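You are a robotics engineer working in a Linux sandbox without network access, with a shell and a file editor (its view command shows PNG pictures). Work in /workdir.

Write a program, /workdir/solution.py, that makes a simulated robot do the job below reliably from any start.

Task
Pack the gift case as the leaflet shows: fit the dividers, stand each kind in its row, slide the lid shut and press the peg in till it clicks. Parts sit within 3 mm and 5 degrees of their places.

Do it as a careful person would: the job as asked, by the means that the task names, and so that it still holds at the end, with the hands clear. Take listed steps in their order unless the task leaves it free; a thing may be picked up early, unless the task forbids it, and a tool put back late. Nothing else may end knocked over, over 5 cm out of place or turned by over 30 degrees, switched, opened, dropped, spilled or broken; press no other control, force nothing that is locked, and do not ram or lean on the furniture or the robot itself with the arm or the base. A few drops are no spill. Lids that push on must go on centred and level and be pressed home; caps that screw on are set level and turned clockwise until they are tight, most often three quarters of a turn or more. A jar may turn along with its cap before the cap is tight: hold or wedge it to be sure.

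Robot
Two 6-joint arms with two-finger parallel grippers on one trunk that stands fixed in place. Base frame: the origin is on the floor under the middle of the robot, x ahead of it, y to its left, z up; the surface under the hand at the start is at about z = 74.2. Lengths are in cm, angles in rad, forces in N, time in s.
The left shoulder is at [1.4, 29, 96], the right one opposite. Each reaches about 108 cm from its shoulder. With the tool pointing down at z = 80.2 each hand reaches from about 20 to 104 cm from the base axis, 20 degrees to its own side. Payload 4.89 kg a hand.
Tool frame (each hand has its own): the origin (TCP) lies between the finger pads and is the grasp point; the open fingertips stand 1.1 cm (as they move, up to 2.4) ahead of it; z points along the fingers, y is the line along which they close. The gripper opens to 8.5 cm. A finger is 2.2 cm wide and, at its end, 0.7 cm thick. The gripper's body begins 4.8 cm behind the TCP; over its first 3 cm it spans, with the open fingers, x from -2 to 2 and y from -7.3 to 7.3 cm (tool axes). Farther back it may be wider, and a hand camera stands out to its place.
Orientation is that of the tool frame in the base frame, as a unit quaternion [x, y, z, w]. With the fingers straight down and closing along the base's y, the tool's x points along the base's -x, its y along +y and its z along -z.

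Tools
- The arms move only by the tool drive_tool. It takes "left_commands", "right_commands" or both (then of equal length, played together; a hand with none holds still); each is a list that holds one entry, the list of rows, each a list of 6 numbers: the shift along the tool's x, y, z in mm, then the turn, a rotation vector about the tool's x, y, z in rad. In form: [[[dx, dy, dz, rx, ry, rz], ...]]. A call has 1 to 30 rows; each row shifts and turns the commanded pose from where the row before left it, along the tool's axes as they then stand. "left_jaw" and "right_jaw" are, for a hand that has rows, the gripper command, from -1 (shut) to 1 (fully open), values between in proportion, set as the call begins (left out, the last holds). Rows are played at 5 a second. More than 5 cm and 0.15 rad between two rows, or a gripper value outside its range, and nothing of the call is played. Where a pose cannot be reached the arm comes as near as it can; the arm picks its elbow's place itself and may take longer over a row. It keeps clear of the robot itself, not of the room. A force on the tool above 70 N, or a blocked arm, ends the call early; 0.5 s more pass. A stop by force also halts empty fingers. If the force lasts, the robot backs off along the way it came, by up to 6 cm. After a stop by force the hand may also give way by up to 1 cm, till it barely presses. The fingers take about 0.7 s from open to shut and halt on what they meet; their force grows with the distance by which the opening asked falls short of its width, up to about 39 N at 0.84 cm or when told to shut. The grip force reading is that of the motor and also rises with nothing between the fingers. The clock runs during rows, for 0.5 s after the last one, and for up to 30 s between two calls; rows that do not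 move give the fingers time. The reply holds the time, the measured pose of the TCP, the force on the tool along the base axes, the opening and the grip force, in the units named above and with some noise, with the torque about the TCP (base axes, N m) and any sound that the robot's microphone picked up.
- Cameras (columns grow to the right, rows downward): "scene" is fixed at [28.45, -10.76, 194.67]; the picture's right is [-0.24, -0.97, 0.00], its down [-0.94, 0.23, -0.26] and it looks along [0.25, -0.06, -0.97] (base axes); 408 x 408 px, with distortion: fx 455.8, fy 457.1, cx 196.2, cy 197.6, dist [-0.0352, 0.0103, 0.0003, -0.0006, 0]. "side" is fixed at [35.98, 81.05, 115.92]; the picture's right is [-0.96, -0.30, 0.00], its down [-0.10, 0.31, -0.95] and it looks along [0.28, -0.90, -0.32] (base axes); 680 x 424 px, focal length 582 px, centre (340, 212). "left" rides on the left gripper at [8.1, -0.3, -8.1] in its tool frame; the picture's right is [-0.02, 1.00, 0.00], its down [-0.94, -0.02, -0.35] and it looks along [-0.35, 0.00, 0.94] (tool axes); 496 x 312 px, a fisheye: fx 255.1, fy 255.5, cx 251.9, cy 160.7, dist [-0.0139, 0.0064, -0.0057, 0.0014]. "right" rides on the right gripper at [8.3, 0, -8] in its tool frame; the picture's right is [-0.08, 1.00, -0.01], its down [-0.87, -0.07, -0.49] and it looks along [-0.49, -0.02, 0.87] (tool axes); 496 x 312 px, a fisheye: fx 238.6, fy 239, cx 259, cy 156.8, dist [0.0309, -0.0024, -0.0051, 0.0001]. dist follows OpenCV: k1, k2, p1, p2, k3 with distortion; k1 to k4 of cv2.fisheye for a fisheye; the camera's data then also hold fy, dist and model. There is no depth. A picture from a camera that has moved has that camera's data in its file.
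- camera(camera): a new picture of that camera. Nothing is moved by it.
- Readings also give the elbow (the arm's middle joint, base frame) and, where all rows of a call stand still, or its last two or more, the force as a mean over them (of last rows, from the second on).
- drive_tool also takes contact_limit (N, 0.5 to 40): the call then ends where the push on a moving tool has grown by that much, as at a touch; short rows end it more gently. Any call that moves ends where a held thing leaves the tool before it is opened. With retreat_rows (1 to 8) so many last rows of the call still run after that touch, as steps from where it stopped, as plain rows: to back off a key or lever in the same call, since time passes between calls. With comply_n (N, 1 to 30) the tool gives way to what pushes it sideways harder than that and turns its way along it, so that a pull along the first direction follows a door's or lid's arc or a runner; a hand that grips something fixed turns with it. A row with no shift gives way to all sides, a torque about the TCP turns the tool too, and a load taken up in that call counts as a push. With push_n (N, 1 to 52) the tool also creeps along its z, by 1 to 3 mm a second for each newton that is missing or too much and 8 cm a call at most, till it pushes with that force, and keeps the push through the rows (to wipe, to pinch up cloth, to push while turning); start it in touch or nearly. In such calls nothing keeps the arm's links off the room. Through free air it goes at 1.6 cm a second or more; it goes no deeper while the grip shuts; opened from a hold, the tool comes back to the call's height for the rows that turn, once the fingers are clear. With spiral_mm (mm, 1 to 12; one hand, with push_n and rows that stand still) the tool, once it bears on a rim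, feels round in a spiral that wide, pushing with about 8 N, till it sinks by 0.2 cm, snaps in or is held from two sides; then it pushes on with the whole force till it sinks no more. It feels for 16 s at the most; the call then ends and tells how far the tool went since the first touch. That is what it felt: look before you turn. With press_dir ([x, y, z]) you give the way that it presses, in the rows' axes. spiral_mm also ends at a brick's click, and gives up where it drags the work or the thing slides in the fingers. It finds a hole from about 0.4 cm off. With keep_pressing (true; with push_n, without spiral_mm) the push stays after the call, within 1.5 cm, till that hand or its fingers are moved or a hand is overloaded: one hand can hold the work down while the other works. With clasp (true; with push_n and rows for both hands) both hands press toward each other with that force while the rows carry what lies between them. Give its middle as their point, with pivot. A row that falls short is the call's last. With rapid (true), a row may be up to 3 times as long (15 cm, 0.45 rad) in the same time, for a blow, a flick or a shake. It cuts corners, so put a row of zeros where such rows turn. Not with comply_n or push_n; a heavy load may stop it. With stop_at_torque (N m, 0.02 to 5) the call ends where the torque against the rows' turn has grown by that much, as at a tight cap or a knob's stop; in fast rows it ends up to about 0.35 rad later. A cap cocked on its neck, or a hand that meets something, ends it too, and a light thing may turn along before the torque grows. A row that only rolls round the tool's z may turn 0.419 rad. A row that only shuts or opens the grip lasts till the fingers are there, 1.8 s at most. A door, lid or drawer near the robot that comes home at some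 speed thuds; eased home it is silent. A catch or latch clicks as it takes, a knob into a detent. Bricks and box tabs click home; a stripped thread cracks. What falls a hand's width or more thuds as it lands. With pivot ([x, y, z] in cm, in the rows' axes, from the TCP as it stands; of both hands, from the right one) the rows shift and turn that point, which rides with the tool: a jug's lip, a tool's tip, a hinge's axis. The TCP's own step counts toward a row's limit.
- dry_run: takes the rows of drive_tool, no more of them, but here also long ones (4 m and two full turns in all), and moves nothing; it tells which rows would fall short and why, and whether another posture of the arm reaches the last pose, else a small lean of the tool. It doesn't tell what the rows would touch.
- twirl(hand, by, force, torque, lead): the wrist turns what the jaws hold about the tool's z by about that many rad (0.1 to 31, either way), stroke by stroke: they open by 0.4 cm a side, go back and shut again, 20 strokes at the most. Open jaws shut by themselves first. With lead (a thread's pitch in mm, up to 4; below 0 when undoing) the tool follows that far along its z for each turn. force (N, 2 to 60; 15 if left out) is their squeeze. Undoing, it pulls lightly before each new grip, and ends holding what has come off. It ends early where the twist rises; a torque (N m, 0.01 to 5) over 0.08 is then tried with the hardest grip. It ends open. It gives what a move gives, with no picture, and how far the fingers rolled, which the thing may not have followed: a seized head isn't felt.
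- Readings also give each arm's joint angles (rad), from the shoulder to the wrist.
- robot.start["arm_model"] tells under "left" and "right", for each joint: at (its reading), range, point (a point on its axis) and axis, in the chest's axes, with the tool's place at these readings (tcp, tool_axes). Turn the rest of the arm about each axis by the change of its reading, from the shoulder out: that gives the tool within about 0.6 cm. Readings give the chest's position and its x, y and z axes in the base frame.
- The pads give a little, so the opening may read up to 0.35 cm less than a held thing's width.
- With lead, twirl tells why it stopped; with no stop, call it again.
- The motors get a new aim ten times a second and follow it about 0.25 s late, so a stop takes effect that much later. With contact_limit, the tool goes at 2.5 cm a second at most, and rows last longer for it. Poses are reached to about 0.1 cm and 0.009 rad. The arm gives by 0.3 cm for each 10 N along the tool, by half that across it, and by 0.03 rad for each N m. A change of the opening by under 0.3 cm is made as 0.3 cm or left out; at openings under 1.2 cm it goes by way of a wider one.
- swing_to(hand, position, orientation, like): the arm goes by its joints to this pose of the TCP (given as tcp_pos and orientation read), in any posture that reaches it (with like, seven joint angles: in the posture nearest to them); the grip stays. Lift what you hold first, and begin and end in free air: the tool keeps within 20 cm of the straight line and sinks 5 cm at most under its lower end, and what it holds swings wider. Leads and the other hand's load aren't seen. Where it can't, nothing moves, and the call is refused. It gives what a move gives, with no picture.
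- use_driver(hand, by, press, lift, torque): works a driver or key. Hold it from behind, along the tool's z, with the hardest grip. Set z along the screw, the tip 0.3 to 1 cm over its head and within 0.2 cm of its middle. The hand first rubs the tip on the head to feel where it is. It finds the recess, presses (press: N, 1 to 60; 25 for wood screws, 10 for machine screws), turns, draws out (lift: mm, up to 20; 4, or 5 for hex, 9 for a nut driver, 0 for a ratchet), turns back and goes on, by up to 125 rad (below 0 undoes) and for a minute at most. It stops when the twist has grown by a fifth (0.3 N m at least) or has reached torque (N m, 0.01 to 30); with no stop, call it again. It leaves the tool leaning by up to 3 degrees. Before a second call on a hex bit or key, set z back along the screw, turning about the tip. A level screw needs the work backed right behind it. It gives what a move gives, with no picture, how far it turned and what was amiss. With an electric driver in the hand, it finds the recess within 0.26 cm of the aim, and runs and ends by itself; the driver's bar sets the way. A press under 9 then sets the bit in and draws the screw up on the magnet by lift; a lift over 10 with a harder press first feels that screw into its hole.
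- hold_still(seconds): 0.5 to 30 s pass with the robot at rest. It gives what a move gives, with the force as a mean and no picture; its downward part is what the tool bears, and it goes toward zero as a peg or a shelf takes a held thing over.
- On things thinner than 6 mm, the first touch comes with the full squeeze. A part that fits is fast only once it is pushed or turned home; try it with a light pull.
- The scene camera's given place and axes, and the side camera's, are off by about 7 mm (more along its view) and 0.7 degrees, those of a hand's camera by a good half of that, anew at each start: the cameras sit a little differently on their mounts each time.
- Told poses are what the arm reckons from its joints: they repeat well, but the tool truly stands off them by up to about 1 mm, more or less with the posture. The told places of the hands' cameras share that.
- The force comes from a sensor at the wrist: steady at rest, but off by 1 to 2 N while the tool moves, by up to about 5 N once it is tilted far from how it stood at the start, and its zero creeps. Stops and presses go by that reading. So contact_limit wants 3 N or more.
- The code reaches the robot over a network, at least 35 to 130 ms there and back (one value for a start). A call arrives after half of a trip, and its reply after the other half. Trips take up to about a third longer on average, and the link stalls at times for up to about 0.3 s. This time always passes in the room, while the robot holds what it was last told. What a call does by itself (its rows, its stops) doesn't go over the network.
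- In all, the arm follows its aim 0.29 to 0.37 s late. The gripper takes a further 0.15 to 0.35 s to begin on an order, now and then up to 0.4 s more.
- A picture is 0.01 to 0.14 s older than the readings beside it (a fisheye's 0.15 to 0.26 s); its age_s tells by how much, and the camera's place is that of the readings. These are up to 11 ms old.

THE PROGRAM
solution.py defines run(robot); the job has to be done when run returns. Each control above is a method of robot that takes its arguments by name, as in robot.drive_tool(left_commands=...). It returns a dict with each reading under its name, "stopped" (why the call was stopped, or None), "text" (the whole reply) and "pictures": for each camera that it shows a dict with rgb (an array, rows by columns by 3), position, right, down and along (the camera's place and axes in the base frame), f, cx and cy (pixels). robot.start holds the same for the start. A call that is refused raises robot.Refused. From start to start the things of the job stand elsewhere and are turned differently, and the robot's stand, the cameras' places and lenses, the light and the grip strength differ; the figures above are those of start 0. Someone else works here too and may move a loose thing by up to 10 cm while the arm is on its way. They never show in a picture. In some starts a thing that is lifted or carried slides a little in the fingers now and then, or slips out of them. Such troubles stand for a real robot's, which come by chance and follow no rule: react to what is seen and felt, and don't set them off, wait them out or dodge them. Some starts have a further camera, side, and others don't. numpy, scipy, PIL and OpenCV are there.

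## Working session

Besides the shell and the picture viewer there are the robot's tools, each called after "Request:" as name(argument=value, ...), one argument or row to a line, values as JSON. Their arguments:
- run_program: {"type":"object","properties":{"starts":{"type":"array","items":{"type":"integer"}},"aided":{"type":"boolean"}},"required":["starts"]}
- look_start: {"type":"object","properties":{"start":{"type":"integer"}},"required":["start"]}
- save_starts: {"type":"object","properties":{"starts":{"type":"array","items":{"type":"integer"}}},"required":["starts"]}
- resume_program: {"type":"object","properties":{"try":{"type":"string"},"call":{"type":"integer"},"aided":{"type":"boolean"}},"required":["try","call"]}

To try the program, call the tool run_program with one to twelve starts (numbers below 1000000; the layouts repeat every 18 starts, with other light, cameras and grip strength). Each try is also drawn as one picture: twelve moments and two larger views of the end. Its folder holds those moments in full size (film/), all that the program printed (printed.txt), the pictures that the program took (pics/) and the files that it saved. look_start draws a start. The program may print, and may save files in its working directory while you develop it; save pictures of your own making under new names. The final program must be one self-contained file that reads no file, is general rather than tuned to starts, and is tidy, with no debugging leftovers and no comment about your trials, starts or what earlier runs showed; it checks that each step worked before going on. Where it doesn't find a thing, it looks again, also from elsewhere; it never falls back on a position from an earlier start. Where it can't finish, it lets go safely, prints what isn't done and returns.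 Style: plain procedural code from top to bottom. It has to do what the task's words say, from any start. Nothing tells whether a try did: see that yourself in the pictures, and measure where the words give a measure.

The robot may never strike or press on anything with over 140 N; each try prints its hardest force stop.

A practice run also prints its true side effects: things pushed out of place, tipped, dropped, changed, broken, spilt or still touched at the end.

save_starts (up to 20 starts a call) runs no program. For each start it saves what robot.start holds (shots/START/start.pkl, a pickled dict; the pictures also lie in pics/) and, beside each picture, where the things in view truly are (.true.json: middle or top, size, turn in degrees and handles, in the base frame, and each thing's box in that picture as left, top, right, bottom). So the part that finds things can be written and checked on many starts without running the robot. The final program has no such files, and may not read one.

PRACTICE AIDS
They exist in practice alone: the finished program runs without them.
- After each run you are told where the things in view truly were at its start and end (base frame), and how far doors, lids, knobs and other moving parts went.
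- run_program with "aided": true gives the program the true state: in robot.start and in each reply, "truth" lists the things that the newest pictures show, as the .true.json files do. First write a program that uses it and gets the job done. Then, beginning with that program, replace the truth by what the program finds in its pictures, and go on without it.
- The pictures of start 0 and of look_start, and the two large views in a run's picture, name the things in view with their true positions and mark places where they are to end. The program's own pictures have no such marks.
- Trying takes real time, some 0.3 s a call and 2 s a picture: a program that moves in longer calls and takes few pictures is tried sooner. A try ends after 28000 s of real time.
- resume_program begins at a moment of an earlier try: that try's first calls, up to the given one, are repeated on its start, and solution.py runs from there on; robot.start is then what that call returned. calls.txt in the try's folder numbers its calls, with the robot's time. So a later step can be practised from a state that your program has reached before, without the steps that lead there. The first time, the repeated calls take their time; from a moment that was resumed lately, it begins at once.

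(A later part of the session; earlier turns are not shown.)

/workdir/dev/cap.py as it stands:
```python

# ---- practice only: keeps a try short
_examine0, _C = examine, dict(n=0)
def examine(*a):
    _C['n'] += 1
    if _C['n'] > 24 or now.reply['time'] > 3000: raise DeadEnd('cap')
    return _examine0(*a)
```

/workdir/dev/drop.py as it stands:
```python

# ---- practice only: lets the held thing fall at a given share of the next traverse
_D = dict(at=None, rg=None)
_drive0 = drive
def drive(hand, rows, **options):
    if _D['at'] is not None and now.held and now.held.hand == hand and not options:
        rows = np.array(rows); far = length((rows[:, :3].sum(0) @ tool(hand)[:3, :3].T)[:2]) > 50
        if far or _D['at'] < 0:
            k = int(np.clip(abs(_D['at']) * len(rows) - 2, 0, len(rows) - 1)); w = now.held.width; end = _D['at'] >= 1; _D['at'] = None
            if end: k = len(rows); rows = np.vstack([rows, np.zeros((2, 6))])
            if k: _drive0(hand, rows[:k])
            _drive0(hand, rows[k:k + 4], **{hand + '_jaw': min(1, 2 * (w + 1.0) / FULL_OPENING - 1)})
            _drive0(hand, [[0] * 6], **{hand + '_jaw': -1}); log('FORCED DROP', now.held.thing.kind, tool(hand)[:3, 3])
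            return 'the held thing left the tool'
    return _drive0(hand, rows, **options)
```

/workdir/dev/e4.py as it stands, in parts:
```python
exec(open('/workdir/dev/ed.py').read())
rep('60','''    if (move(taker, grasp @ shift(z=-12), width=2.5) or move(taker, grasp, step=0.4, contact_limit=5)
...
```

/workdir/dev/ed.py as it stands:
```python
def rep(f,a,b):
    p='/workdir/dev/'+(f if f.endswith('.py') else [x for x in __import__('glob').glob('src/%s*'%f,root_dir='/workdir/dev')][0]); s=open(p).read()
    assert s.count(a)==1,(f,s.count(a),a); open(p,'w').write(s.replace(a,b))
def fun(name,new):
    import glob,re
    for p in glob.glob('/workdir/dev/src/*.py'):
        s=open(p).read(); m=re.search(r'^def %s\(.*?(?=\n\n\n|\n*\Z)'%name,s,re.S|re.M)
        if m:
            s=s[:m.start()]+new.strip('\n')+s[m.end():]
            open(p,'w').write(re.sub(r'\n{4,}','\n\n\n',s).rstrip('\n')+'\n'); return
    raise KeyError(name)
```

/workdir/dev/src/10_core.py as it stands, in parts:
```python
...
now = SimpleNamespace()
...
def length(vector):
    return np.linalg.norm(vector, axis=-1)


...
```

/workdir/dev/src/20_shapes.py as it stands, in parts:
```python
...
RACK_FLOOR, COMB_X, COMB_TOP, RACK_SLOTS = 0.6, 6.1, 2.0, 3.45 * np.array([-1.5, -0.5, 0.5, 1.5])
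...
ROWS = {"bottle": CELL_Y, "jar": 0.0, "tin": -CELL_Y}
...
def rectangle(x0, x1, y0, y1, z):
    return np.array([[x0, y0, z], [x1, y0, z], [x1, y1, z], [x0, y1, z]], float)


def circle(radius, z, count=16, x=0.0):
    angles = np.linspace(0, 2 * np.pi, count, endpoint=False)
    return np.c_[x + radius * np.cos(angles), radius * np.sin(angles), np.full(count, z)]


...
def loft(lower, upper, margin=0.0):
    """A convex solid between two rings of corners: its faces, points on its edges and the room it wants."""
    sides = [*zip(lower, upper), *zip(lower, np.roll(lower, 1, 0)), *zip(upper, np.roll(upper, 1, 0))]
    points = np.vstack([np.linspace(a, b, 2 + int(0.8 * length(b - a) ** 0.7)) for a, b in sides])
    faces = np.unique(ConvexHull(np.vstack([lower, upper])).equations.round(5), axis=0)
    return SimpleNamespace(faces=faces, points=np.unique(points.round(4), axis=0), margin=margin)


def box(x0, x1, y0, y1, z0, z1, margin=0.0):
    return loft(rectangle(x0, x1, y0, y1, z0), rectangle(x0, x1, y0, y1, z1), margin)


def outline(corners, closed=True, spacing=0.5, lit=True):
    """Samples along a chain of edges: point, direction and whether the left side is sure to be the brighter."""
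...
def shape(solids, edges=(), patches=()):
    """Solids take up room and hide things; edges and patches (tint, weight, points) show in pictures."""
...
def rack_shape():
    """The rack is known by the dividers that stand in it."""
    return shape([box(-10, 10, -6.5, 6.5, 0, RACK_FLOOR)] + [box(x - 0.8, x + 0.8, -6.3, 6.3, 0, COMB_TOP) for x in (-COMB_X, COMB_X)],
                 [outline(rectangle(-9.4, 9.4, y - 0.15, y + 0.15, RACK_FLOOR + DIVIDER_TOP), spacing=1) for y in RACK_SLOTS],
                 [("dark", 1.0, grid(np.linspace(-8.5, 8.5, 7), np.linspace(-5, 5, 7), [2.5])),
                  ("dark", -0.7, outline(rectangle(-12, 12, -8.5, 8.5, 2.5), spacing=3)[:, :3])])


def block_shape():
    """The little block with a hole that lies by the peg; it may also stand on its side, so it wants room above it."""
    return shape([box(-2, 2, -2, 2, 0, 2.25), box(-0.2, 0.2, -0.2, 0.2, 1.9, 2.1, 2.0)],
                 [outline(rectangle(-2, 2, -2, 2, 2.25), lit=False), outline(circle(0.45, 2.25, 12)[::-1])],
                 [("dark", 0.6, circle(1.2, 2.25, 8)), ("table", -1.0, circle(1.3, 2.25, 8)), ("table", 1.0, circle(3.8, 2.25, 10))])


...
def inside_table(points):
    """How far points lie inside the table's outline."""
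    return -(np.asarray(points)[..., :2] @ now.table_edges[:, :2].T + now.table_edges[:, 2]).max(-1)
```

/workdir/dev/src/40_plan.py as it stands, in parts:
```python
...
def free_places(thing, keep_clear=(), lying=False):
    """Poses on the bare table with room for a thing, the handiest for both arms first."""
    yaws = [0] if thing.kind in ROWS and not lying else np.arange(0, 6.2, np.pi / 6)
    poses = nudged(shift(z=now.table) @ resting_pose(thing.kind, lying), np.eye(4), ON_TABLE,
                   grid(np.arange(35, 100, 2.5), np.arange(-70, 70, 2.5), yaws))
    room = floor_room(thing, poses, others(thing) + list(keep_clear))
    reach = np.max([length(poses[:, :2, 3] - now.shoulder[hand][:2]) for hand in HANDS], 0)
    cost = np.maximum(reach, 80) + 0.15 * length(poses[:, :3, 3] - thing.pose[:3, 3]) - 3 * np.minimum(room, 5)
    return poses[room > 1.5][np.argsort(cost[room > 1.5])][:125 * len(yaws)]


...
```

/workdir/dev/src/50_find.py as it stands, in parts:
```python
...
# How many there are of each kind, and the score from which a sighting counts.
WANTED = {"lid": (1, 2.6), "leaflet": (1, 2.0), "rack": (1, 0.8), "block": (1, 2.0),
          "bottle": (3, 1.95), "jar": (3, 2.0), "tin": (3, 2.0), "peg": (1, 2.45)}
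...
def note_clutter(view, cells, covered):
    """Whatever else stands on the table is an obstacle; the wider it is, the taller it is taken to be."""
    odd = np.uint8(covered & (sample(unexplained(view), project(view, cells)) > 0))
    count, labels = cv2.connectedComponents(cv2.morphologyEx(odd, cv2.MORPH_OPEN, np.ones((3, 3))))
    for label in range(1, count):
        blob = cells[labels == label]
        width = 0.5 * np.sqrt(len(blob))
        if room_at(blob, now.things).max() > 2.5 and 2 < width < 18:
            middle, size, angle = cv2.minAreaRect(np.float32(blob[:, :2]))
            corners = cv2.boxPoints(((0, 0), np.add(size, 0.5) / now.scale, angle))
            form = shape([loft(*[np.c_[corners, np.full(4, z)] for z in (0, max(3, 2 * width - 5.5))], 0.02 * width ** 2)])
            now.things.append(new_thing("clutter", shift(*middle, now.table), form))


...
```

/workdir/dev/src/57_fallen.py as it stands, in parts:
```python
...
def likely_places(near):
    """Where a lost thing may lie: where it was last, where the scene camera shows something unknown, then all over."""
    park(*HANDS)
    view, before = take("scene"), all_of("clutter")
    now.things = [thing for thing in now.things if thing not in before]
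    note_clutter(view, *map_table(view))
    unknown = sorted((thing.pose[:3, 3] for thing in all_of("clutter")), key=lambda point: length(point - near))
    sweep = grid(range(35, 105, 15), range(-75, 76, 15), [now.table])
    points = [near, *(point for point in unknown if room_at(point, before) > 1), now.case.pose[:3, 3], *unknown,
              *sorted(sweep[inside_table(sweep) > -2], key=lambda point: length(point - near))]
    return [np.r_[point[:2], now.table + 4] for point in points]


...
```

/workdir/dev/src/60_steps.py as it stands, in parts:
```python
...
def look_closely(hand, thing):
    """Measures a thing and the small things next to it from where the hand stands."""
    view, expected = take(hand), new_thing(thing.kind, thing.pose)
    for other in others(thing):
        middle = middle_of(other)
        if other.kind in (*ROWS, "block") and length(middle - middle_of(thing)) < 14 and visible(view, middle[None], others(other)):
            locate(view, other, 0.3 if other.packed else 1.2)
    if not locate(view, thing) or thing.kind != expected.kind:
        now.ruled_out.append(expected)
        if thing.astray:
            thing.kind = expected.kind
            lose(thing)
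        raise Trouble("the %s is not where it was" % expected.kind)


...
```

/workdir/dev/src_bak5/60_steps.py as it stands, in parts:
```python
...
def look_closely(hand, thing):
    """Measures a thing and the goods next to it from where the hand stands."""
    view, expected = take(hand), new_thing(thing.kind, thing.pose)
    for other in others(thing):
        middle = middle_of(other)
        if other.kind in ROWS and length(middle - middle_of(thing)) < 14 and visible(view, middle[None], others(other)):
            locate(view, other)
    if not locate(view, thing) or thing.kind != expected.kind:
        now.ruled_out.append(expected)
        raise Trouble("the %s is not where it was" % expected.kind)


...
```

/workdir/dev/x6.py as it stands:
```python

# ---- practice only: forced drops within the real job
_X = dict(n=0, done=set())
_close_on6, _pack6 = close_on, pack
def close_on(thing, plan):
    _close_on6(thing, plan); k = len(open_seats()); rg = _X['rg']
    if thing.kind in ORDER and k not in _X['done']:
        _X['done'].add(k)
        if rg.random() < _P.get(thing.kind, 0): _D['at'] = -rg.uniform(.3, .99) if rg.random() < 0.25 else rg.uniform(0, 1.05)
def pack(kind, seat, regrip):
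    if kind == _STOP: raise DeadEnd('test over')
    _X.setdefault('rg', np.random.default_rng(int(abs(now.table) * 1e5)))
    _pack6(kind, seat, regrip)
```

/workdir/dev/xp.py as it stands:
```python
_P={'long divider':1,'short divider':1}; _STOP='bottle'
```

```bash
cd /workdir; sed -n '/474.4 PLACED/,/704.5 PLACED/p' runs/023_start291/log.txt | cut -c1-330 | head -12; grep "survey pic" runs/023_start291/log.txt | head -2 | cut -c1-500;  sed -n '/983.7 PLACED/,/1203.3/p' runs/023_start289/log.txt | cut -c1-200;  sed -n '/194.2 PLACED/,/308.6/p' runs/023_start289/log.txt | cut -c1-200
```

```text
 474.4 PLACED bottle 0.03
 474.4 HUNT bottle [75.92 -2.07 79.45]
 508.6   EXAMINE bottle [75.92 -2.07 77.61] pics 48 52 score 0.69 at [6.61 5.11 9.07] err [-1.81  0.69  3.88] tilt 13.2/0
 548.7   EXAMINE bottle [75.92 -2.07 77.61] pics 53 57 score 0.69 at [-6.83  5.72  9.81] err [-1.04 -0.7   4.61] tilt 152.9/0
 591.3   EXAMINE bottle [71.5  33.5  77.61] pics 58 62 score 1.68 at [-35.37  -2.26   4.43] err [0.07 0.06 0.03] tilt 0.0/0
 632.5   EXAMINE bottle [69.37 32.76 78.03] pics 63 67 score 1.58 at [-35.35  -2.32   4.43] err [0.02 0.03 0.03] tilt 0.0/0
 650.2 survey pic 68 case(76,-2|0.9) rack(81,27|2.2) bott(69,33|1.6) lid(98,-29|4.0) leaf(99,20|3.0) jar(57,-24|3.3) tin(59,-36|3.2) tin(52,9|3.2) jar(53,24|3.2) jar(55,16|3.1) bloc(69,-32|3.1) tin(56,35|3.0) peg(76,-34|3.1) clut(123,-41|12.3) missing []
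 650.2 FETCH bottle [69.32 32.73]
 663.5   locate bottle left pic 69 True 2.34 err [0.06 0.05 0.03] tilt 0.0/0
 670.6   locate bottle left pic 70 True 2.34 err [0.07 0.08 0.03] tilt 0.0/0
 676.7  gripped bottle left cost 0.85 w 2.86 2.92 slack 2.40 hold [-0.   -0.18  9.76] [ 0.    0.14 -0.99]
 684.6   brought pic 71 err [ 0.14 -0.01  0.06] tilt 0.2/1
  11.2 survey pic 1 case(75,-3|2.0) lid(97,-29|3.7) leaf(99,19|3.0) rack(80,29|2.1) long(86,28|10.7) long(82,28|10.7) long(79,29|10.7) long(75,30|10.7) jar(57,-24|3.4) tin(58,-36|3.3) jar(53,24|3.2) jar(55,15|3.2) bott(55,-1|3.1) tin(52,8|3.1) bloc(69,-32|3.1) tin(56,35|3.0) bott(57,-14|2.8) bott(69,32|2.2) peg(76,-34|3.0) clut(123,-41|12.0) missing []
 134.0 survey pic 17 case(76,-2|0.9) lid(98,-29|4.0) leaf(99,20|3.0) rack(81,30|2.2) long(86,29|10.7) long(82,29|10.7) long(79,30|10.7) long(75,30|10.7) jar(57,-24|3.3) tin(59,-36|3.3) jar(53,24|3.2) tin(52,9|3.2) jar(55,16|3.2) bott(55,-0|3.1) bloc(69,-32|3.1) tin(56,35|3.0) bott(58,-14|2.9) peg(76,-34|3.1) clut(72,33|4.6) clut(123,-41|12.3) missing ['bottle']
 983.7 PLACED lid 0.08
 983.7 FETCH peg [ 50.07 -21.41]
 992.0   locate block right pic 85 True 1.72 at [ 61.56 -29.63  75.53]
 992.0   locate peg right pic 85 True 3.23 err [-0.03  0.1   0.01] tilt 92.0/92
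1000.6   locate peg right pic 86 True 3.11 err [-0.01  0.09  0.01] tilt 92.0/92
1006.3  gripped peg right cost 3.19 w 1.82 1.81 slack 2.40 hold [-1.73  0.    2.72] [ 1. -0. -0.]
1007.7 SET DOWN [ 50.91 -21.58]
1018.5    touch [-0.4  0.   0.1] [ 53.36 -23.01  76.95]
1021.6   lower -0.05 [-0.4  0.   0.1]
1021.6   peg let go [ 0.02 -0.04 -0.05]
1025.2 FETCH peg [ 50.91 -21.58]
1032.2   locate peg right pic 87 True 3.27 err [0.05 0.03 0.01] tilt 92.0/92
1040.7   locate peg right pic 88 True 3.23 err [0.02 0.04 0.01] tilt 92.0/92
1042.0    touch [-2.2 -0.9 -4.7] [ 54.4  -23.54  77.36]
1044.9 !! TROUBLE the fingers ran into something at the peg (pic 88)
1054.6   case right pic 89 0.86 err [ 0.04  0.09 -0.04] yaw 0.5 tilt 0.0/0
1054.6   locate lid right pic 89 True 1.83 err [0.06 0.11 0.11] yaw 0.3 tilt 0.0/0
1054.6 HUNT peg [ 52.52 -22.56  75.31]
1088.5   EXAMINE peg [ 52.52 -22.56  78.4 ] pics 91 95 score 1.82 at [ 29.79 -15.26   0.91] err [0.01 0.09 0.01] tilt 93.1/92
1140.5   EXAMINE peg [ 52.51 -22.51  75.31] pics 96 100 score 1.77 at [ 29.81 -15.29   0.99] err [-0.01  0.08  0.09] tilt 93.6/92
1158.0 survey pic 101 case(68,7|0.9) rack(72,32|2.4) peg(51,-22|1.8) leaf(95,18|3.1) bloc(59,-28|2.4) clut(107,-49|8.3) missing []
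1158.0 FETCH peg [ 50.89 -21.62]
1165.8   locate peg right pic 102 True 1.70 err [ 0.04 -0.    0.12] tilt 93.6/92
1174.5   locate peg right pic 103 True 1.64 err [0.05 0.02 0.12] tilt 93.6/92
1175.8    touch [-1.7 -1.5 -3. ] [ 54.6  -23.65  77.1 ]
1180.5  gripped peg right cost 5.02 w 1.82 1.78 slack 1.40 hold [-1.6  -0.58  3.91] [ 0.61  0.22 -0.76]
1191.2   brought pic 104 err [ 0.03 -0.15  0.06] tilt 0.4/2
1203.3   peg let go [ 0.14 -0.03  0.1 ]
 194.2 PLACED long divider 0.01
 200.0   dividers pic 23 s 3.28 err [ 0.03  0.07 -0.04] yaw 0. s 3.25 err [ 0.01  0.06 -0.04] yaw 0. l 2.47 err [-0.04  0.02 -0.04] yaw 0.
 200.0 FETCH long divider [70.66 31.52]
 206.1   locate long divider left pic 24 True 2.09 err [-0.02  0.02 -0.04] yaw 0.4 tilt 0.0/0
 213.2   locate long divider left pic 25 True 1.95 err [-0.02  0.02 -0.04] yaw 0.4 tilt 0.0/0
 218.8  gripped long divider left cost 1.05 w 0.30 0.33 slack 1.40 hold [-1.01  0.    5.13] [ 0.  0. -1.]
 228.2   brought pic 26 err [-0.02  0.06 -0.05] yaw -0.5 tilt 0.3/0
 228.2    touch [1.  0.3 1. ] [70.9   6.43 87.83]
 232.6   lower 7.48 [1.  0.3 1. ]
 232.6 !! TROUBLE the long divider does not go down (pic 26)
 247.2   case right pic 27 0.92 err [ 0.08  0.07 -0.04] yaw 0.4 tilt 0.0/0
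 254.2 survey pic 28 case(68,7|0.9) rack(72,32|2.4) shor(74,32|3.3) shor(78,32|3.3) long(35,36|1.9) lid(85,-30|4.1) leaf(95,16|3.2) jar(49,-16|3.4) jar(59,-15|3.4) tin(50,18|3.3) tin(51,5|3.2) jar(83,
 275.6   INSPECT pic 31 0.71 slid [-1.08  0.   -1.3 ] [ 0.   14.98 -0.  ] err [-0.06  0.11 -0.02] yaw 0.0 tilt 15.3/15
 287.4   brought pic 32 err [ 0.07  0.1  -0.03] yaw -0.3 tilt 0.2/0
 295.8    touch [0.2 0.3 1.6] [70.86  8.89 81.42]
 298.7   lower -0.03 [0.2 0.3 1.6]
 308.6   case left pic 33 0.99 err [ 0.04  0.08 -0.04] yaw 0.5 tilt 0.0/0
```

```bash
cd /workdir; for r in runs/02[0-3]_*; do echo -n "${r:5}: "; grep "survey pic" $r/log.txt | grep -o "bloc([^)]*)" | head -4 | tr '\n' ' '; echo; done | cut -c1-110
```

```text
020_start270: bloc(53,-50|3.0) bloc(51,-49|3.0) bloc(51,-49|3.0) bloc(51,-49|3.0) 
020_start271: bloc(60,-28|2.1) bloc(60,-28|2.0) bloc(60,-28|2.1) bloc(60,-28|2.0) 
021_start288: bloc(51,-52|3.1) bloc(51,-50|3.1) bloc(51,-50|3.1) bloc(51,-50|3.1) 
021_start290: bloc(57,-38|3.0) bloc(58,-39|3.0) 
021_start292: bloc(69,-25|3.1) bloc(69,-24|3.1) 
021_start293: bloc(64,-44|3.0) bloc(64,-43|3.0) bloc(64,-43|3.0) bloc(64,-43|3.0) 
021_start294: bloc(60,-38|2.3) bloc(60,-39|2.4) bloc(60,-39|2.4) 
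021_start296: bloc(54,-37|3.1) bloc(56,-36|3.1) 
021_start297: bloc(78,-30|3.0) bloc(78,-29|3.0) bloc(78,-29|3.1) 
021_start299: bloc(68,-31|2.4) bloc(68,-32|2.4) bloc(68,-32|2.4) bloc(68,-32|2.4) 
021_start300: bloc(76,-24|2.9) bloc(75,-24|3.0) bloc(75,-24|3.0) 
021_start301: bloc(67,-46|3.1) 
021_start302: bloc(59,-33|2.7) bloc(59,-32|2.7) 
021_start303: bloc(65,-49|3.0) bloc(65,-49|3.0) bloc(65,-49|3.0) 
022_start299: 
023_start289: bloc(60,-30|2.4) bloc(59,-28|2.4) bloc(59,-28|2.4) bloc(59,-28|2.4) 
023_start291: bloc(69,-32|3.1) bloc(69,-32|3.1) bloc(69,-32|3.1) bloc(69,-32|3.1) 
023_start293: bloc(64,-44|3.0) bloc(64,-43|3.0) 
023_start295: bloc(61,-43|3.0) bloc(59,-43|3.0) 
023_start298: bloc(44,-61|3.1) bloc(42,-60|3.1) bloc(42,-60|3.1) 
023_start299: bloc(68,-31|2.4) bloc(68,-32|2.4) bloc(68,-31|2.4) 
023_start300: bloc(76,-24|2.9) bloc(75,-24|2.9) bloc(75,-24|2.9) 
023_start301: bloc(67,-46|3.1) bloc(68,-46|3.1) bloc(68,-46|3.1) 
023_start304: bloc(68,-41|2.5) bloc(69,-40|2.5) 
023_start305: bloc(63,-18|3.0) bloc(64,-18|2.9) 
```

```bash
cd /workdir; cat > /tmp/e3.py <<'E'
exec(open('/workdir/dev/ed.py').read())
fun('block_shape','''def block_shape():
    """The little block with a hole that lies by the peg."""
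    return shape([box(-2, 2, -2, 2, 0, 2.25)], [outline(rectangle(-2, 2, -2, 2, 2.25), lit=False), outline(circle(0.45, 2.25, 12)[::-1])],
                 [("dark", 0.6, circle(1.2, 2.25, 8)), ("table", -1.0, circle(1.3, 2.25, 8)), ("table", 1.0, circle(3.8, 2.25, 10))])
''')
rep('50','''for y in RACK_SLOTS]


def missing''','''for y in RACK_SLOTS]
            # A block that agrees poorly with its shape stands on its side, and is taller.
            if thing.kind == "block" and thing.score < 2.65:
                thing.shape = shape([loft(circle(3.0, 0), circle(3.0, 4.2))])


def missing''')
rep('50','"block": (1, 2.0)','"block": (1, 1.9)')
rep('50','max(3, 2 * width - 5.5)','max(4.2, 2 * width - 5.5)')
rep('60','if other.kind in (*ROWS, "block") and','if other.kind in ROWS and')
rep('57','''    return [np.r_[point[:2], now.table + 4] for point in points]''','''    return [np.r_[point[:2], now.table + 4] for index, point in enumerate(points)
            if all(length((point - earlier)[:2]) > 3 for earlier in points[:index])]''')
rep('40','''- 3 * np.minimum(room, 5)
''','''- 3 * np.minimum(room, 5)
    cost -= 0.5 * np.minimum(inside_table(poses[:, :3, 3]), 14)
''')
E
python3 /tmp/e3.py; (python3 dev/t20.py 5 12 226 & python3 dev/t20.py 9 217 227; wait); dev/build.sh dev/drop.py dev/xp.py dev/x6.py dev/cap.py
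```

```text
5 5 relay tin [103.   6.]->[70.  5.] 50s
9 9 drag case [-15.   0.] 69; relay tin [69.  2.]->[68. -8.]; relay peg [ 87. -24.]->[68. -8.] 71s
12 12 relay lid [ 96. -22.]->[ 92. -20.]; relay peg [76. -9.]->[67. -2.] 39s
10 226 relay peg [ 42. -47.]->[ 61. -18.] 25s
1 217 relay peg [ 50. -21.]->[ 58. -18.] 54s
11 227 relay peg [ 67. -20.]->[ 60. -18.] 61s
2154 solution.py
```

Request:
run_program(
  starts=[324,326,327,328,330,331,332,334],
  aided=true,
)

```text
start 324: the program ran to its end; ended at 1481 s after 780 calls; force stops 0; side effects: none; picture: runs/024_start324/film.png
truly, at the start (base frame, cm): pine gift case middle [68.7, -19.2, 80.1], turned -174.0 degrees; long divider middle [72.9, 13.4, 77.5], turned 59.0 degrees; short divider middle [79.1, 9.7, 77.5], turned 59.0 degrees; long divider middle [76.0, 11.6, 77.5], turned 59.0 degrees; short divider middle [82.2, 7.8, 77.5], turned 59.0 degrees; small oil bottle middle [56.7, -40.6, 78.7], turned -120.0 degrees; small oil bottle middle [54.6, 10.3, 78.7], turned -176.0 degrees; small oil bottle middle [49.4, -60.1, 78.7], turned -92.0 degrees; small honey jar middle [47.7, -25.6, 78.4], turned 116.0 degrees; small honey jar middle [62.3, -1.0, 78.4], turned -65.0 degrees; small honey jar middle [49.3, 2.5, 78.4], turned -4.0 degrees; round paprika tin middle [62.3, 11.6, 78.4], turned -122.0 degrees; round paprika tin middle [48.4, -8.0, 78.4], turned 81.0 degrees; round paprika tin middle [56.5, 24.1, 78.4], turned -169.0 degrees; sliding lid middle [73.6, -56.2, 75.7], turned 161.0 degrees; red locking peg middle [64.1, -38.5, 75.2], turned -110.0 degrees
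truly, at the end (base frame, cm): pine gift case middle [68.7, -19.2, 80.1], turned -174.0 degrees; long divider middle [68.6, -15.7, 77.7], turned 6.0 degrees; short divider middle [77.9, 3.4, 79.0], turned 67.0 degrees; long divider middle [69.3, -22.6, 77.7], turned 6.0 degrees; short divider middle [82.2, 7.8, 77.5], turned 59.0 degrees; small oil bottle middle [56.7, -40.6, 78.7], turned -120.0 degrees; small oil bottle middle [54.6, 10.3, 78.7], turned -176.0 degrees; small oil bottle middle [49.4, -60.1, 78.7], turned -92.0 degrees; small honey jar middle [47.7, -25.6, 78.4], turned 116.0 degrees; small honey jar middle [62.3, -1.0, 78.4], turned -65.0 degrees; small honey jar middle [49.3, 2.5, 78.4], turned -4.0 degrees; round paprika tin middle [62.3, 11.6, 78.4], turned -122.0 degrees; round paprika tin middle [48.4, -8.0, 78.4], turned 81.0 degrees; round paprika tin middle [56.5, 24.1, 78.4], turned -169.0 degrees; sliding lid middle [73.6, -56.2, 75.7], turned 161.0 degrees; red locking peg middle [64.1, -38.5, 75.2], turned -110.0 degrees
Stopped: cap. Not done: short divider, short divider, bottle, bottle, bottle, jar, jar, jar, tin, tin, tin, lid, peg, locking.

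start 326: the program ran to its end; ended at 761 s after 440 calls; force stops 0; side effects: none; picture: runs/024_start326/film.png
truly, at the start (base frame, cm): pine gift case middle [74.2, -7.0, 78.8], turned -90.0 degrees; long divider middle [76.2, 23.9, 76.3], turned 63.0 degrees; short divider middle [82.4, 20.8, 76.3], turned 63.0 degrees; long divider middle [79.3, 22.4, 76.3], turned 63.0 degrees; short divider middle [85.4, 19.2, 76.3], turned 63.0 degrees; small oil bottle middle [68.7, 23.7, 77.5], turned 39.0 degrees; small oil bottle middle [58.2, 27.2, 77.5], turned 169.0 degrees; small oil bottle middle [51.5, -20.1, 77.5], turned -19.0 degrees; small honey jar middle [54.9, -49.7, 77.2], turned -15.0 degrees; small honey jar middle [81.4, 38.9, 77.2], turned -136.0 degrees; small honey jar middle [51.5, -10.2, 77.2], turned 46.0 degrees; round paprika tin middle [64.4, 10.5, 77.2], turned -127.0 degrees; round paprika tin middle [57.9, 4.1, 77.2], turned -92.0 degrees; round paprika tin middle [47.0, -34.0, 77.2], turned -112.0 degrees; sliding lid middle [79.6, -39.8, 74.6], turned 51.0 degrees; red locking peg middle [61.5, -30.7, 74.1], turned 152.0 degrees
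truly, at the end (base frame, cm): pine gift case middle [74.2, -7.0, 78.8], turned -90.0 degrees; long divider middle [77.5, -6.6, 76.5], turned 90.0 degrees; short divider middle [74.2, -3.1, 76.5], turned 0.0 degrees; long divider middle [71.0, -6.7, 76.5], turned -90.0 degrees; short divider middle [74.3, -10.2, 76.5], turned 0.0 degrees; small oil bottle middle [68.7, 23.7, 77.5], turned 39.0 degrees; small oil bottle middle [58.2, 27.2, 77.5], turned 169.0 degrees; small oil bottle middle [51.5, -20.1, 77.5], turned -19.0 degrees; small honey jar middle [54.9, -49.7, 77.2], turned -15.0 degrees; small honey jar middle [81.4, 38.9, 77.2], turned -136.0 degrees; small honey jar middle [51.5, -10.2, 77.2], turned 46.0 degrees; round paprika tin middle [64.4, 10.5, 77.2], turned -127.0 degrees; round paprika tin middle [57.9, 4.1, 77.2], turned -92.0 degrees; round paprika tin middle [47.0, -34.0, 77.2], turned -112.0 degrees; sliding lid middle [79.6, -39.8, 74.6], turned 51.0 degrees; red locking peg middle [61.5, -30.7, 74.1], turned 152.0 degrees
Stopped: test over. Not done: bottle, bottle, bottle, jar, jar, jar, tin, tin, tin, lid, peg, locking.

start 327: the program ran to its end; ended at 975 s after 541 calls; force stops 0; side effects: none; picture: runs/024_start327/film.png
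truly, at the start (base frame, cm): pine gift case middle [75.8, -2.4, 79.4], turned -83.0 degrees; long divider middle [75.2, 30.5, 76.8], turned 81.0 degrees; short divider middle [82.3, 29.3, 76.8], turned 81.0 degrees; long divider middle [78.8, 29.9, 76.8], turned 81.0 degrees; short divider middle [85.8, 28.8, 76.8], turned 81.0 degrees; small oil bottle middle [57.5, -13.7, 78.0], turned -158.0 degrees; small oil bottle middle [69.3, 32.7, 78.0], turned -5.0 degrees; small oil bottle middle [54.9, -0.5, 78.0], turned 0.0 degrees; small honey jar middle [53.4, 24.4, 77.7], turned -161.0 degrees; small honey jar middle [56.6, -24.3, 77.7], turned -80.0 degrees; small honey jar middle [55.0, 15.6, 77.7], turned 5.0 degrees; round paprika tin middle [52.2, 8.7, 77.7], turned 145.0 degrees; round paprika tin middle [58.4, -35.7, 77.7], turned -34.0 degrees; round paprika tin middle [55.7, 35.1, 77.7], turned -136.0 degrees; sliding lid middle [97.4, -29.3, 75.0], turned -180.0 degrees; red locking peg middle [75.4, -36.1, 74.5], turned -17.0 degrees
truly, at the end (base frame, cm): pine gift case middle [75.8, -2.4, 79.4], turned -83.0 degrees; long divider middle [79.3, -1.7, 77.0], turned -83.0 degrees; short divider middle [75.4, 1.6, 77.0], turned 7.0 degrees; long divider middle [72.5, -2.5, 77.0], turned 97.0 degrees; short divider middle [76.4, -5.8, 77.0], turned 7.0 degrees; small oil bottle middle [57.5, -13.7, 78.0], turned -158.0 degrees; small oil bottle middle [69.3, 32.7, 78.0], turned -5.0 degrees; small oil bottle middle [54.9, -0.5, 78.0], turned 0.0 degrees; small honey jar middle [53.4, 24.4, 77.7], turned -161.0 degrees; small honey jar middle [56.6, -24.3, 77.7], turned -80.0 degrees; small honey jar middle [55.0, 15.6, 77.7], turned 5.0 degrees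; round paprika tin middle [52.2, 8.7, 77.7], turned 145.0 degrees; round paprika tin middle [58.4, -35.7, 77.7], turned -34.0 degrees; round paprika tin middle [55.7, 35.1, 77.7], turned -136.0 degrees; sliding lid middle [97.4, -29.3, 75.0], turned -180.0 degrees; red locking peg middle [75.4, -36.1, 74.5], turned -17.0 degrees
Stopped: test over. Not done: bottle, bottle, bottle, jar, jar, jar, tin, tin, tin, lid, peg, locking.

start 328: the program ran to its end; ended at 1961 s after 1025 calls; force stops 0; side effects: none; picture: runs/024_start328/film.png
truly, at the start (base frame, cm): pine gift case middle [73.3, 9.8, 79.5], turned -86.0 degrees; long divider middle [74.5, 38.7, 77.2], turned 133.0 degrees; short divider middle [79.2, 43.1, 77.2], turned 133.0 degrees; long divider middle [76.9, 40.9, 77.2], turned 133.0 degrees; short divider middle [81.6, 45.3, 77.2], turned 133.0 degrees; small oil bottle middle [55.3, 2.7, 78.2], turned 83.0 degrees; small oil bottle middle [50.7, 24.3, 78.2], turned -67.0 degrees; small oil bottle middle [66.8, -13.8, 78.2], turned 171.0 degrees; small honey jar middle [49.5, 40.6, 78.0], turned 161.0 degrees; small honey jar middle [58.4, -20.6, 78.0], turned -5.0 degrees; small honey jar middle [87.5, 12.3, 78.0], turned 115.0 degrees; round paprika tin middle [53.9, 33.6, 78.0], turned 12.0 degrees; round paprika tin middle [89.5, 2.3, 78.0], turned 79.0 degrees; round paprika tin middle [55.2, -4.3, 78.0], turned 119.0 degrees; sliding lid middle [89.2, -22.9, 75.6], turned -73.0 degrees; red locking peg middle [70.6, -35.2, 75.1], turned -166.0 degrees
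truly, at the end (base frame, cm): pine gift case middle [73.3, 9.8, 79.5], turned -86.0 degrees; long divider middle [70.1, 10.0, 77.4], turned -87.0 degrees; short divider middle [79.2, 43.1, 77.2], turned 133.0 degrees; long divider middle [73.4, 34.9, 75.4], turned 136.0 degrees; short divider middle [81.6, 45.4, 77.2], turned 133.0 degrees; small oil bottle middle [55.3, 2.7, 78.2], turned 83.0 degrees; small oil bottle middle [50.7, 24.3, 78.2], turned -67.0 degrees; small oil bottle middle [66.8, -13.8, 78.2], turned 171.0 degrees; small honey jar middle [49.5, 40.6, 78.0], turned 161.0 degrees; small honey jar middle [58.4, -20.6, 78.0], turned -5.0 degrees; small honey jar middle [87.5, 12.3, 78.0], turned 115.0 degrees; round paprika tin middle [53.9, 33.6, 78.0], turned 12.0 degrees; round paprika tin middle [89.5, 2.3, 78.0], turned 79.0 degrees; round paprika tin middle [55.2, -4.3, 78.0], turned 119.0 degrees; sliding lid middle [89.2, -22.9, 75.6], turned -73.0 degrees; red locking peg middle [70.6, -35.2, 75.1], turned -166.0 degrees
Stopped: cap. Not done: long divider, short divider, short divider, bottle, bottle, bottle, jar, jar, jar, tin, tin, tin, lid, peg, locking.

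start 330: the program ran to its end; ended at 1930 s after 985 calls; force stops 0; side effects: none; picture: runs/024_start330/film.png
truly, at the start (base frame, cm): pine gift case middle [74.1, -5.0, 79.4], turned -97.0 degrees; long divider middle [76.6, 21.9, 77.0], turned 68.0 degrees; short divider middle [82.9, 19.4, 77.0], turned 68.0 degrees; long divider middle [79.7, 20.7, 77.0], turned 68.0 degrees; short divider middle [86.1, 18.2, 77.0], turned 68.0 degrees; small oil bottle middle [53.2, -17.1, 78.1], turned 135.0 degrees; small oil bottle middle [58.6, 23.4, 78.1], turned -142.0 degrees; small oil bottle middle [58.9, -47.4, 78.1], turned -151.0 degrees; small honey jar middle [54.2, 3.5, 77.8], turned -13.0 degrees; small honey jar middle [54.2, -9.8, 77.8], turned 13.0 degrees; small honey jar middle [57.4, -29.7, 77.8], turned 29.0 degrees; round paprika tin middle [67.1, 21.8, 77.8], turned -125.0 degrees; round paprika tin middle [62.6, 11.7, 77.8], turned 108.0 degrees; round paprika tin middle [68.1, 36.0, 77.8], turned 152.0 degrees; sliding lid middle [89.0, -34.6, 75.3], turned 178.0 degrees; red locking peg middle [71.8, -34.6, 74.8], turned -21.0 degrees
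truly, at the end (base frame, cm): pine gift case middle [74.1, -5.0, 79.4], turned -97.0 degrees; long divider middle [74.2, 22.8, 75.3], turned 68.0 degrees; short divider middle [82.9, 19.4, 77.0], turned 68.0 degrees; long divider middle [79.7, 20.7, 77.0], turned 68.0 degrees; short divider middle [86.1, 18.2, 77.0], turned 68.0 degrees; small oil bottle middle [53.2, -17.1, 78.1], turned 135.0 degrees; small oil bottle middle [58.6, 23.4, 78.1], turned -142.0 degrees; small oil bottle middle [58.9, -47.4, 78.1], turned -151.0 degrees; small honey jar middle [54.2, 3.5, 77.8], turned -13.0 degrees; small honey jar middle [54.2, -9.8, 77.8], turned 13.0 degrees; small honey jar middle [57.4, -29.7, 77.8], turned 29.0 degrees; round paprika tin middle [67.1, 21.8, 77.8], turned -125.0 degrees; round paprika tin middle [62.6, 11.7, 77.8], turned 108.0 degrees; round paprika tin middle [68.1, 36.0, 77.8], turned 152.0 degrees; sliding lid middle [89.0, -34.6, 75.3], turned 178.0 degrees; red locking peg middle [71.8, -34.6, 74.8], turned -21.0 degrees
Stopped: cap. Not done: long divider, long divider, short divider, short divider, bottle, bottle, bottle, jar, jar, jar, tin, tin, tin, lid, peg, locking.

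start 331: the program ran to its end; ended at 2428 s after 1251 calls; force stops 0; side effects: none; picture: runs/024_start331/film.png
truly, at the start (base frame, cm): pine gift case middle [77.0, -13.4, 79.4], turned -75.0 degrees; long divider middle [84.3, 18.1, 76.9], turned 63.0 degrees; short divider middle [90.5, 15.0, 76.9], turned 63.0 degrees; long divider middle [87.4, 16.5, 76.9], turned 63.0 degrees; short divider middle [93.6, 13.4, 76.9], turned 63.0 degrees; small oil bottle middle [70.7, 20.7, 78.1], turned -109.0 degrees; small oil bottle middle [54.5, -30.4, 78.1], turned 2.0 degrees; small oil bottle middle [57.1, -5.1, 78.1], turned -149.0 degrees; small honey jar middle [61.4, 24.7, 77.8], turned 179.0 degrees; small honey jar middle [65.0, -29.6, 77.8], turned -18.0 degrees; small honey jar middle [56.4, 5.9, 77.8], turned 172.0 degrees; round paprika tin middle [71.3, 8.6, 77.8], turned -125.0 degrees; round paprika tin middle [56.8, -51.3, 77.8], turned -111.0 degrees; round paprika tin middle [58.7, 13.5, 77.8], turned -97.0 degrees; sliding lid middle [81.9, -46.5, 75.2], turned -91.0 degrees; red locking peg middle [66.4, -40.8, 74.7], turned -103.0 degrees
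truly, at the end (base frame, cm): pine gift case middle [77.0, -13.4, 79.4], turned -75.0 degrees; long divider middle [73.7, -13.9, 77.1], turned -75.0 degrees; short divider middle [76.0, -9.6, 77.1], turned -165.0 degrees; long divider middle [80.2, -12.4, 77.1], turned 105.0 degrees; short divider middle [89.9, -4.9, 81.1], turned 15.0 degrees; small oil bottle middle [70.7, 20.7, 78.1], turned -109.0 degrees; small oil bottle middle [54.5, -30.4, 78.1], turned 2.0 degrees; small oil bottle middle [57.1, -5.1, 78.1], turned -149.0 degrees; small honey jar middle [61.4, 24.7, 77.8], turned 179.0 degrees; small honey jar middle [65.0, -29.6, 77.8], turned -18.0 degrees; small honey jar middle [56.4, 5.9, 77.8], turned 172.0 degrees; round paprika tin middle [71.3, 8.6, 77.8], turned -125.0 degrees; round paprika tin middle [56.8, -51.3, 77.8], turned -111.0 degrees; round paprika tin middle [58.7, 13.5, 77.8], turned -97.0 degrees; sliding lid middle [81.9, -46.5, 75.2], turned -91.0 degrees; red locking peg middle [66.4, -40.8, 74.7], turned -103.0 degrees
Stopped: cap. Not done: short divider, bottle, bottle, bottle, jar, jar, jar, tin, tin, tin, lid, peg, locking.

start 332: the program ran to its end; ended at 2329 s after 1220 calls; force stops 0; side effects: yd case cross1 was dropped, not set down; picture: runs/024_start332/film.png
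truly, at the start (base frame, cm): pine gift case middle [67.1, 0.6, 78.8], turned -99.0 degrees; long divider middle [72.5, 28.5, 76.5], turned 82.0 degrees; short divider middle [78.8, 27.6, 76.5], turned 82.0 degrees; long divider middle [75.7, 28.0, 76.5], turned 82.0 degrees; short divider middle [82.0, 27.1, 76.5], turned 82.0 degrees; small oil bottle middle [51.0, 27.3, 77.6], turned 9.0 degrees; small oil bottle middle [50.8, 3.6, 77.6], turned -24.0 degrees; small oil bottle middle [57.5, 41.2, 77.6], turned -11.0 degrees; small honey jar middle [48.3, -20.2, 77.3], turned -140.0 degrees; small honey jar middle [58.9, 18.4, 77.3], turned 104.0 degrees; small honey jar middle [59.4, 30.8, 77.3], turned 155.0 degrees; round paprika tin middle [42.8, -36.2, 77.3], turned -147.0 degrees; round paprika tin middle [85.9, 5.7, 77.3], turned 4.0 degrees; round paprika tin middle [46.3, -27.5, 77.3], turned -175.0 degrees; sliding lid middle [75.0, -41.2, 74.9], turned -63.0 degrees; red locking peg middle [53.2, -31.2, 74.5], turned -9.0 degrees
truly, at the end (base frame, cm): pine gift case middle [67.2, 0.6, 78.8], turned -99.0 degrees; long divider middle [64.2, 1.5, 76.7], turned -99.0 degrees; short divider middle [76.4, 22.2, 75.6], turned 80.0 degrees; long divider middle [70.2, 0.4, 76.7], turned 81.0 degrees; short divider middle [79.9, 27.5, 76.5], turned 80.0 degrees; small oil bottle middle [51.0, 27.3, 77.6], turned 9.0 degrees; small oil bottle middle [50.8, 3.6, 77.6], turned -24.0 degrees; small oil bottle middle [57.5, 41.2, 77.6], turned -11.0 degrees; small honey jar middle [48.3, -20.2, 77.3], turned -140.0 degrees; small honey jar middle [58.9, 18.4, 77.3], turned 104.0 degrees; small honey jar middle [59.4, 30.8, 77.3], turned 155.0 degrees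; round paprika tin middle [42.8, -36.2, 77.3], turned -147.0 degrees; round paprika tin middle [85.9, 5.7, 77.3], turned 4.0 degrees; round paprika tin middle [46.3, -27.5, 77.3], turned -175.0 degrees; sliding lid middle [75.0, -41.2, 74.9], turned -63.0 degrees; red locking peg middle [53.2, -31.2, 74.5], turned -9.0 degrees
Stopped: cap. Not done: short divider, short divider, bottle, bottle, bottle, jar, jar, jar, tin, tin, tin, lid, peg, locking.

start 334: the program ran to its end; ended at 1278 s after 636 calls; force stops 0; side effects: yd case long1 was dropped, not set down; picture: runs/024_start334/film.png
truly, at the start (base frame, cm): pine gift case middle [67.3, -41.1, 78.7], turned -126.0 degrees; long divider middle [80.4, -14.1, 76.4], turned 39.0 degrees; short divider middle [84.5, -19.1, 76.4], turned 39.0 degrees; long divider middle [82.4, -16.6, 76.4], turned 39.0 degrees; short divider middle [86.5, -21.7, 76.4], turned 39.0 degrees; small oil bottle middle [29.6, -64.0, 77.5], turned 29.0 degrees; small oil bottle middle [92.7, -40.9, 77.5], turned 38.0 degrees; small oil bottle middle [46.3, -40.3, 77.5], turned -128.0 degrees; small honey jar middle [47.8, -53.9, 77.2], turned -154.0 degrees; small honey jar middle [101.0, -33.5, 77.2], turned 135.0 degrees; small honey jar middle [72.2, -7.4, 77.2], turned 56.0 degrees; round paprika tin middle [52.0, -31.4, 77.2], turned 105.0 degrees; round paprika tin middle [104.6, -18.6, 77.2], turned 27.0 degrees; round paprika tin middle [83.4, 7.8, 77.2], turned -135.0 degrees; sliding lid middle [62.9, -74.6, 74.8], turned 145.0 degrees; red locking peg middle [44.2, -46.7, 74.3], turned -4.0 degrees
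truly, at the end (base frame, cm): pine gift case middle [67.3, -41.1, 78.7], turned -126.0 degrees; long divider middle [77.0, -19.6, 77.7], turned 42.0 degrees; short divider middle [84.5, -19.2, 76.4], turned 39.0 degrees; long divider middle [82.5, -16.7, 76.4], turned 39.0 degrees; short divider middle [86.5, -21.7, 76.4], turned 39.0 degrees; small oil bottle middle [29.6, -64.0, 77.5], turned 29.0 degrees; small oil bottle middle [92.7, -40.9, 77.5], turned 38.0 degrees; small oil bottle middle [46.3, -40.3, 77.5], turned -128.0 degrees; small honey jar middle [47.8, -53.9, 77.2], turned -154.0 degrees; small honey jar middle [101.0, -33.5, 77.2], turned 135.0 degrees; small honey jar middle [72.2, -7.4, 77.2], turned 56.0 degrees; round paprika tin middle [52.0, -31.4, 77.2], turned 105.0 degrees; round paprika tin middle [104.6, -18.6, 77.2], turned 27.0 degrees; round paprika tin middle [83.4, 7.8, 77.2], turned -135.0 degrees; sliding lid middle [62.9, -74.6, 74.8], turned 145.0 degrees; red locking peg middle [44.2, -46.7, 74.3], turned -4.0 degrees
Stopped: cap. Not done: long divider, long divider, short divider, short divider, bottle, bottle, bottle, jar, jar, jar, tin, tin, tin, lid, peg, locking.
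```

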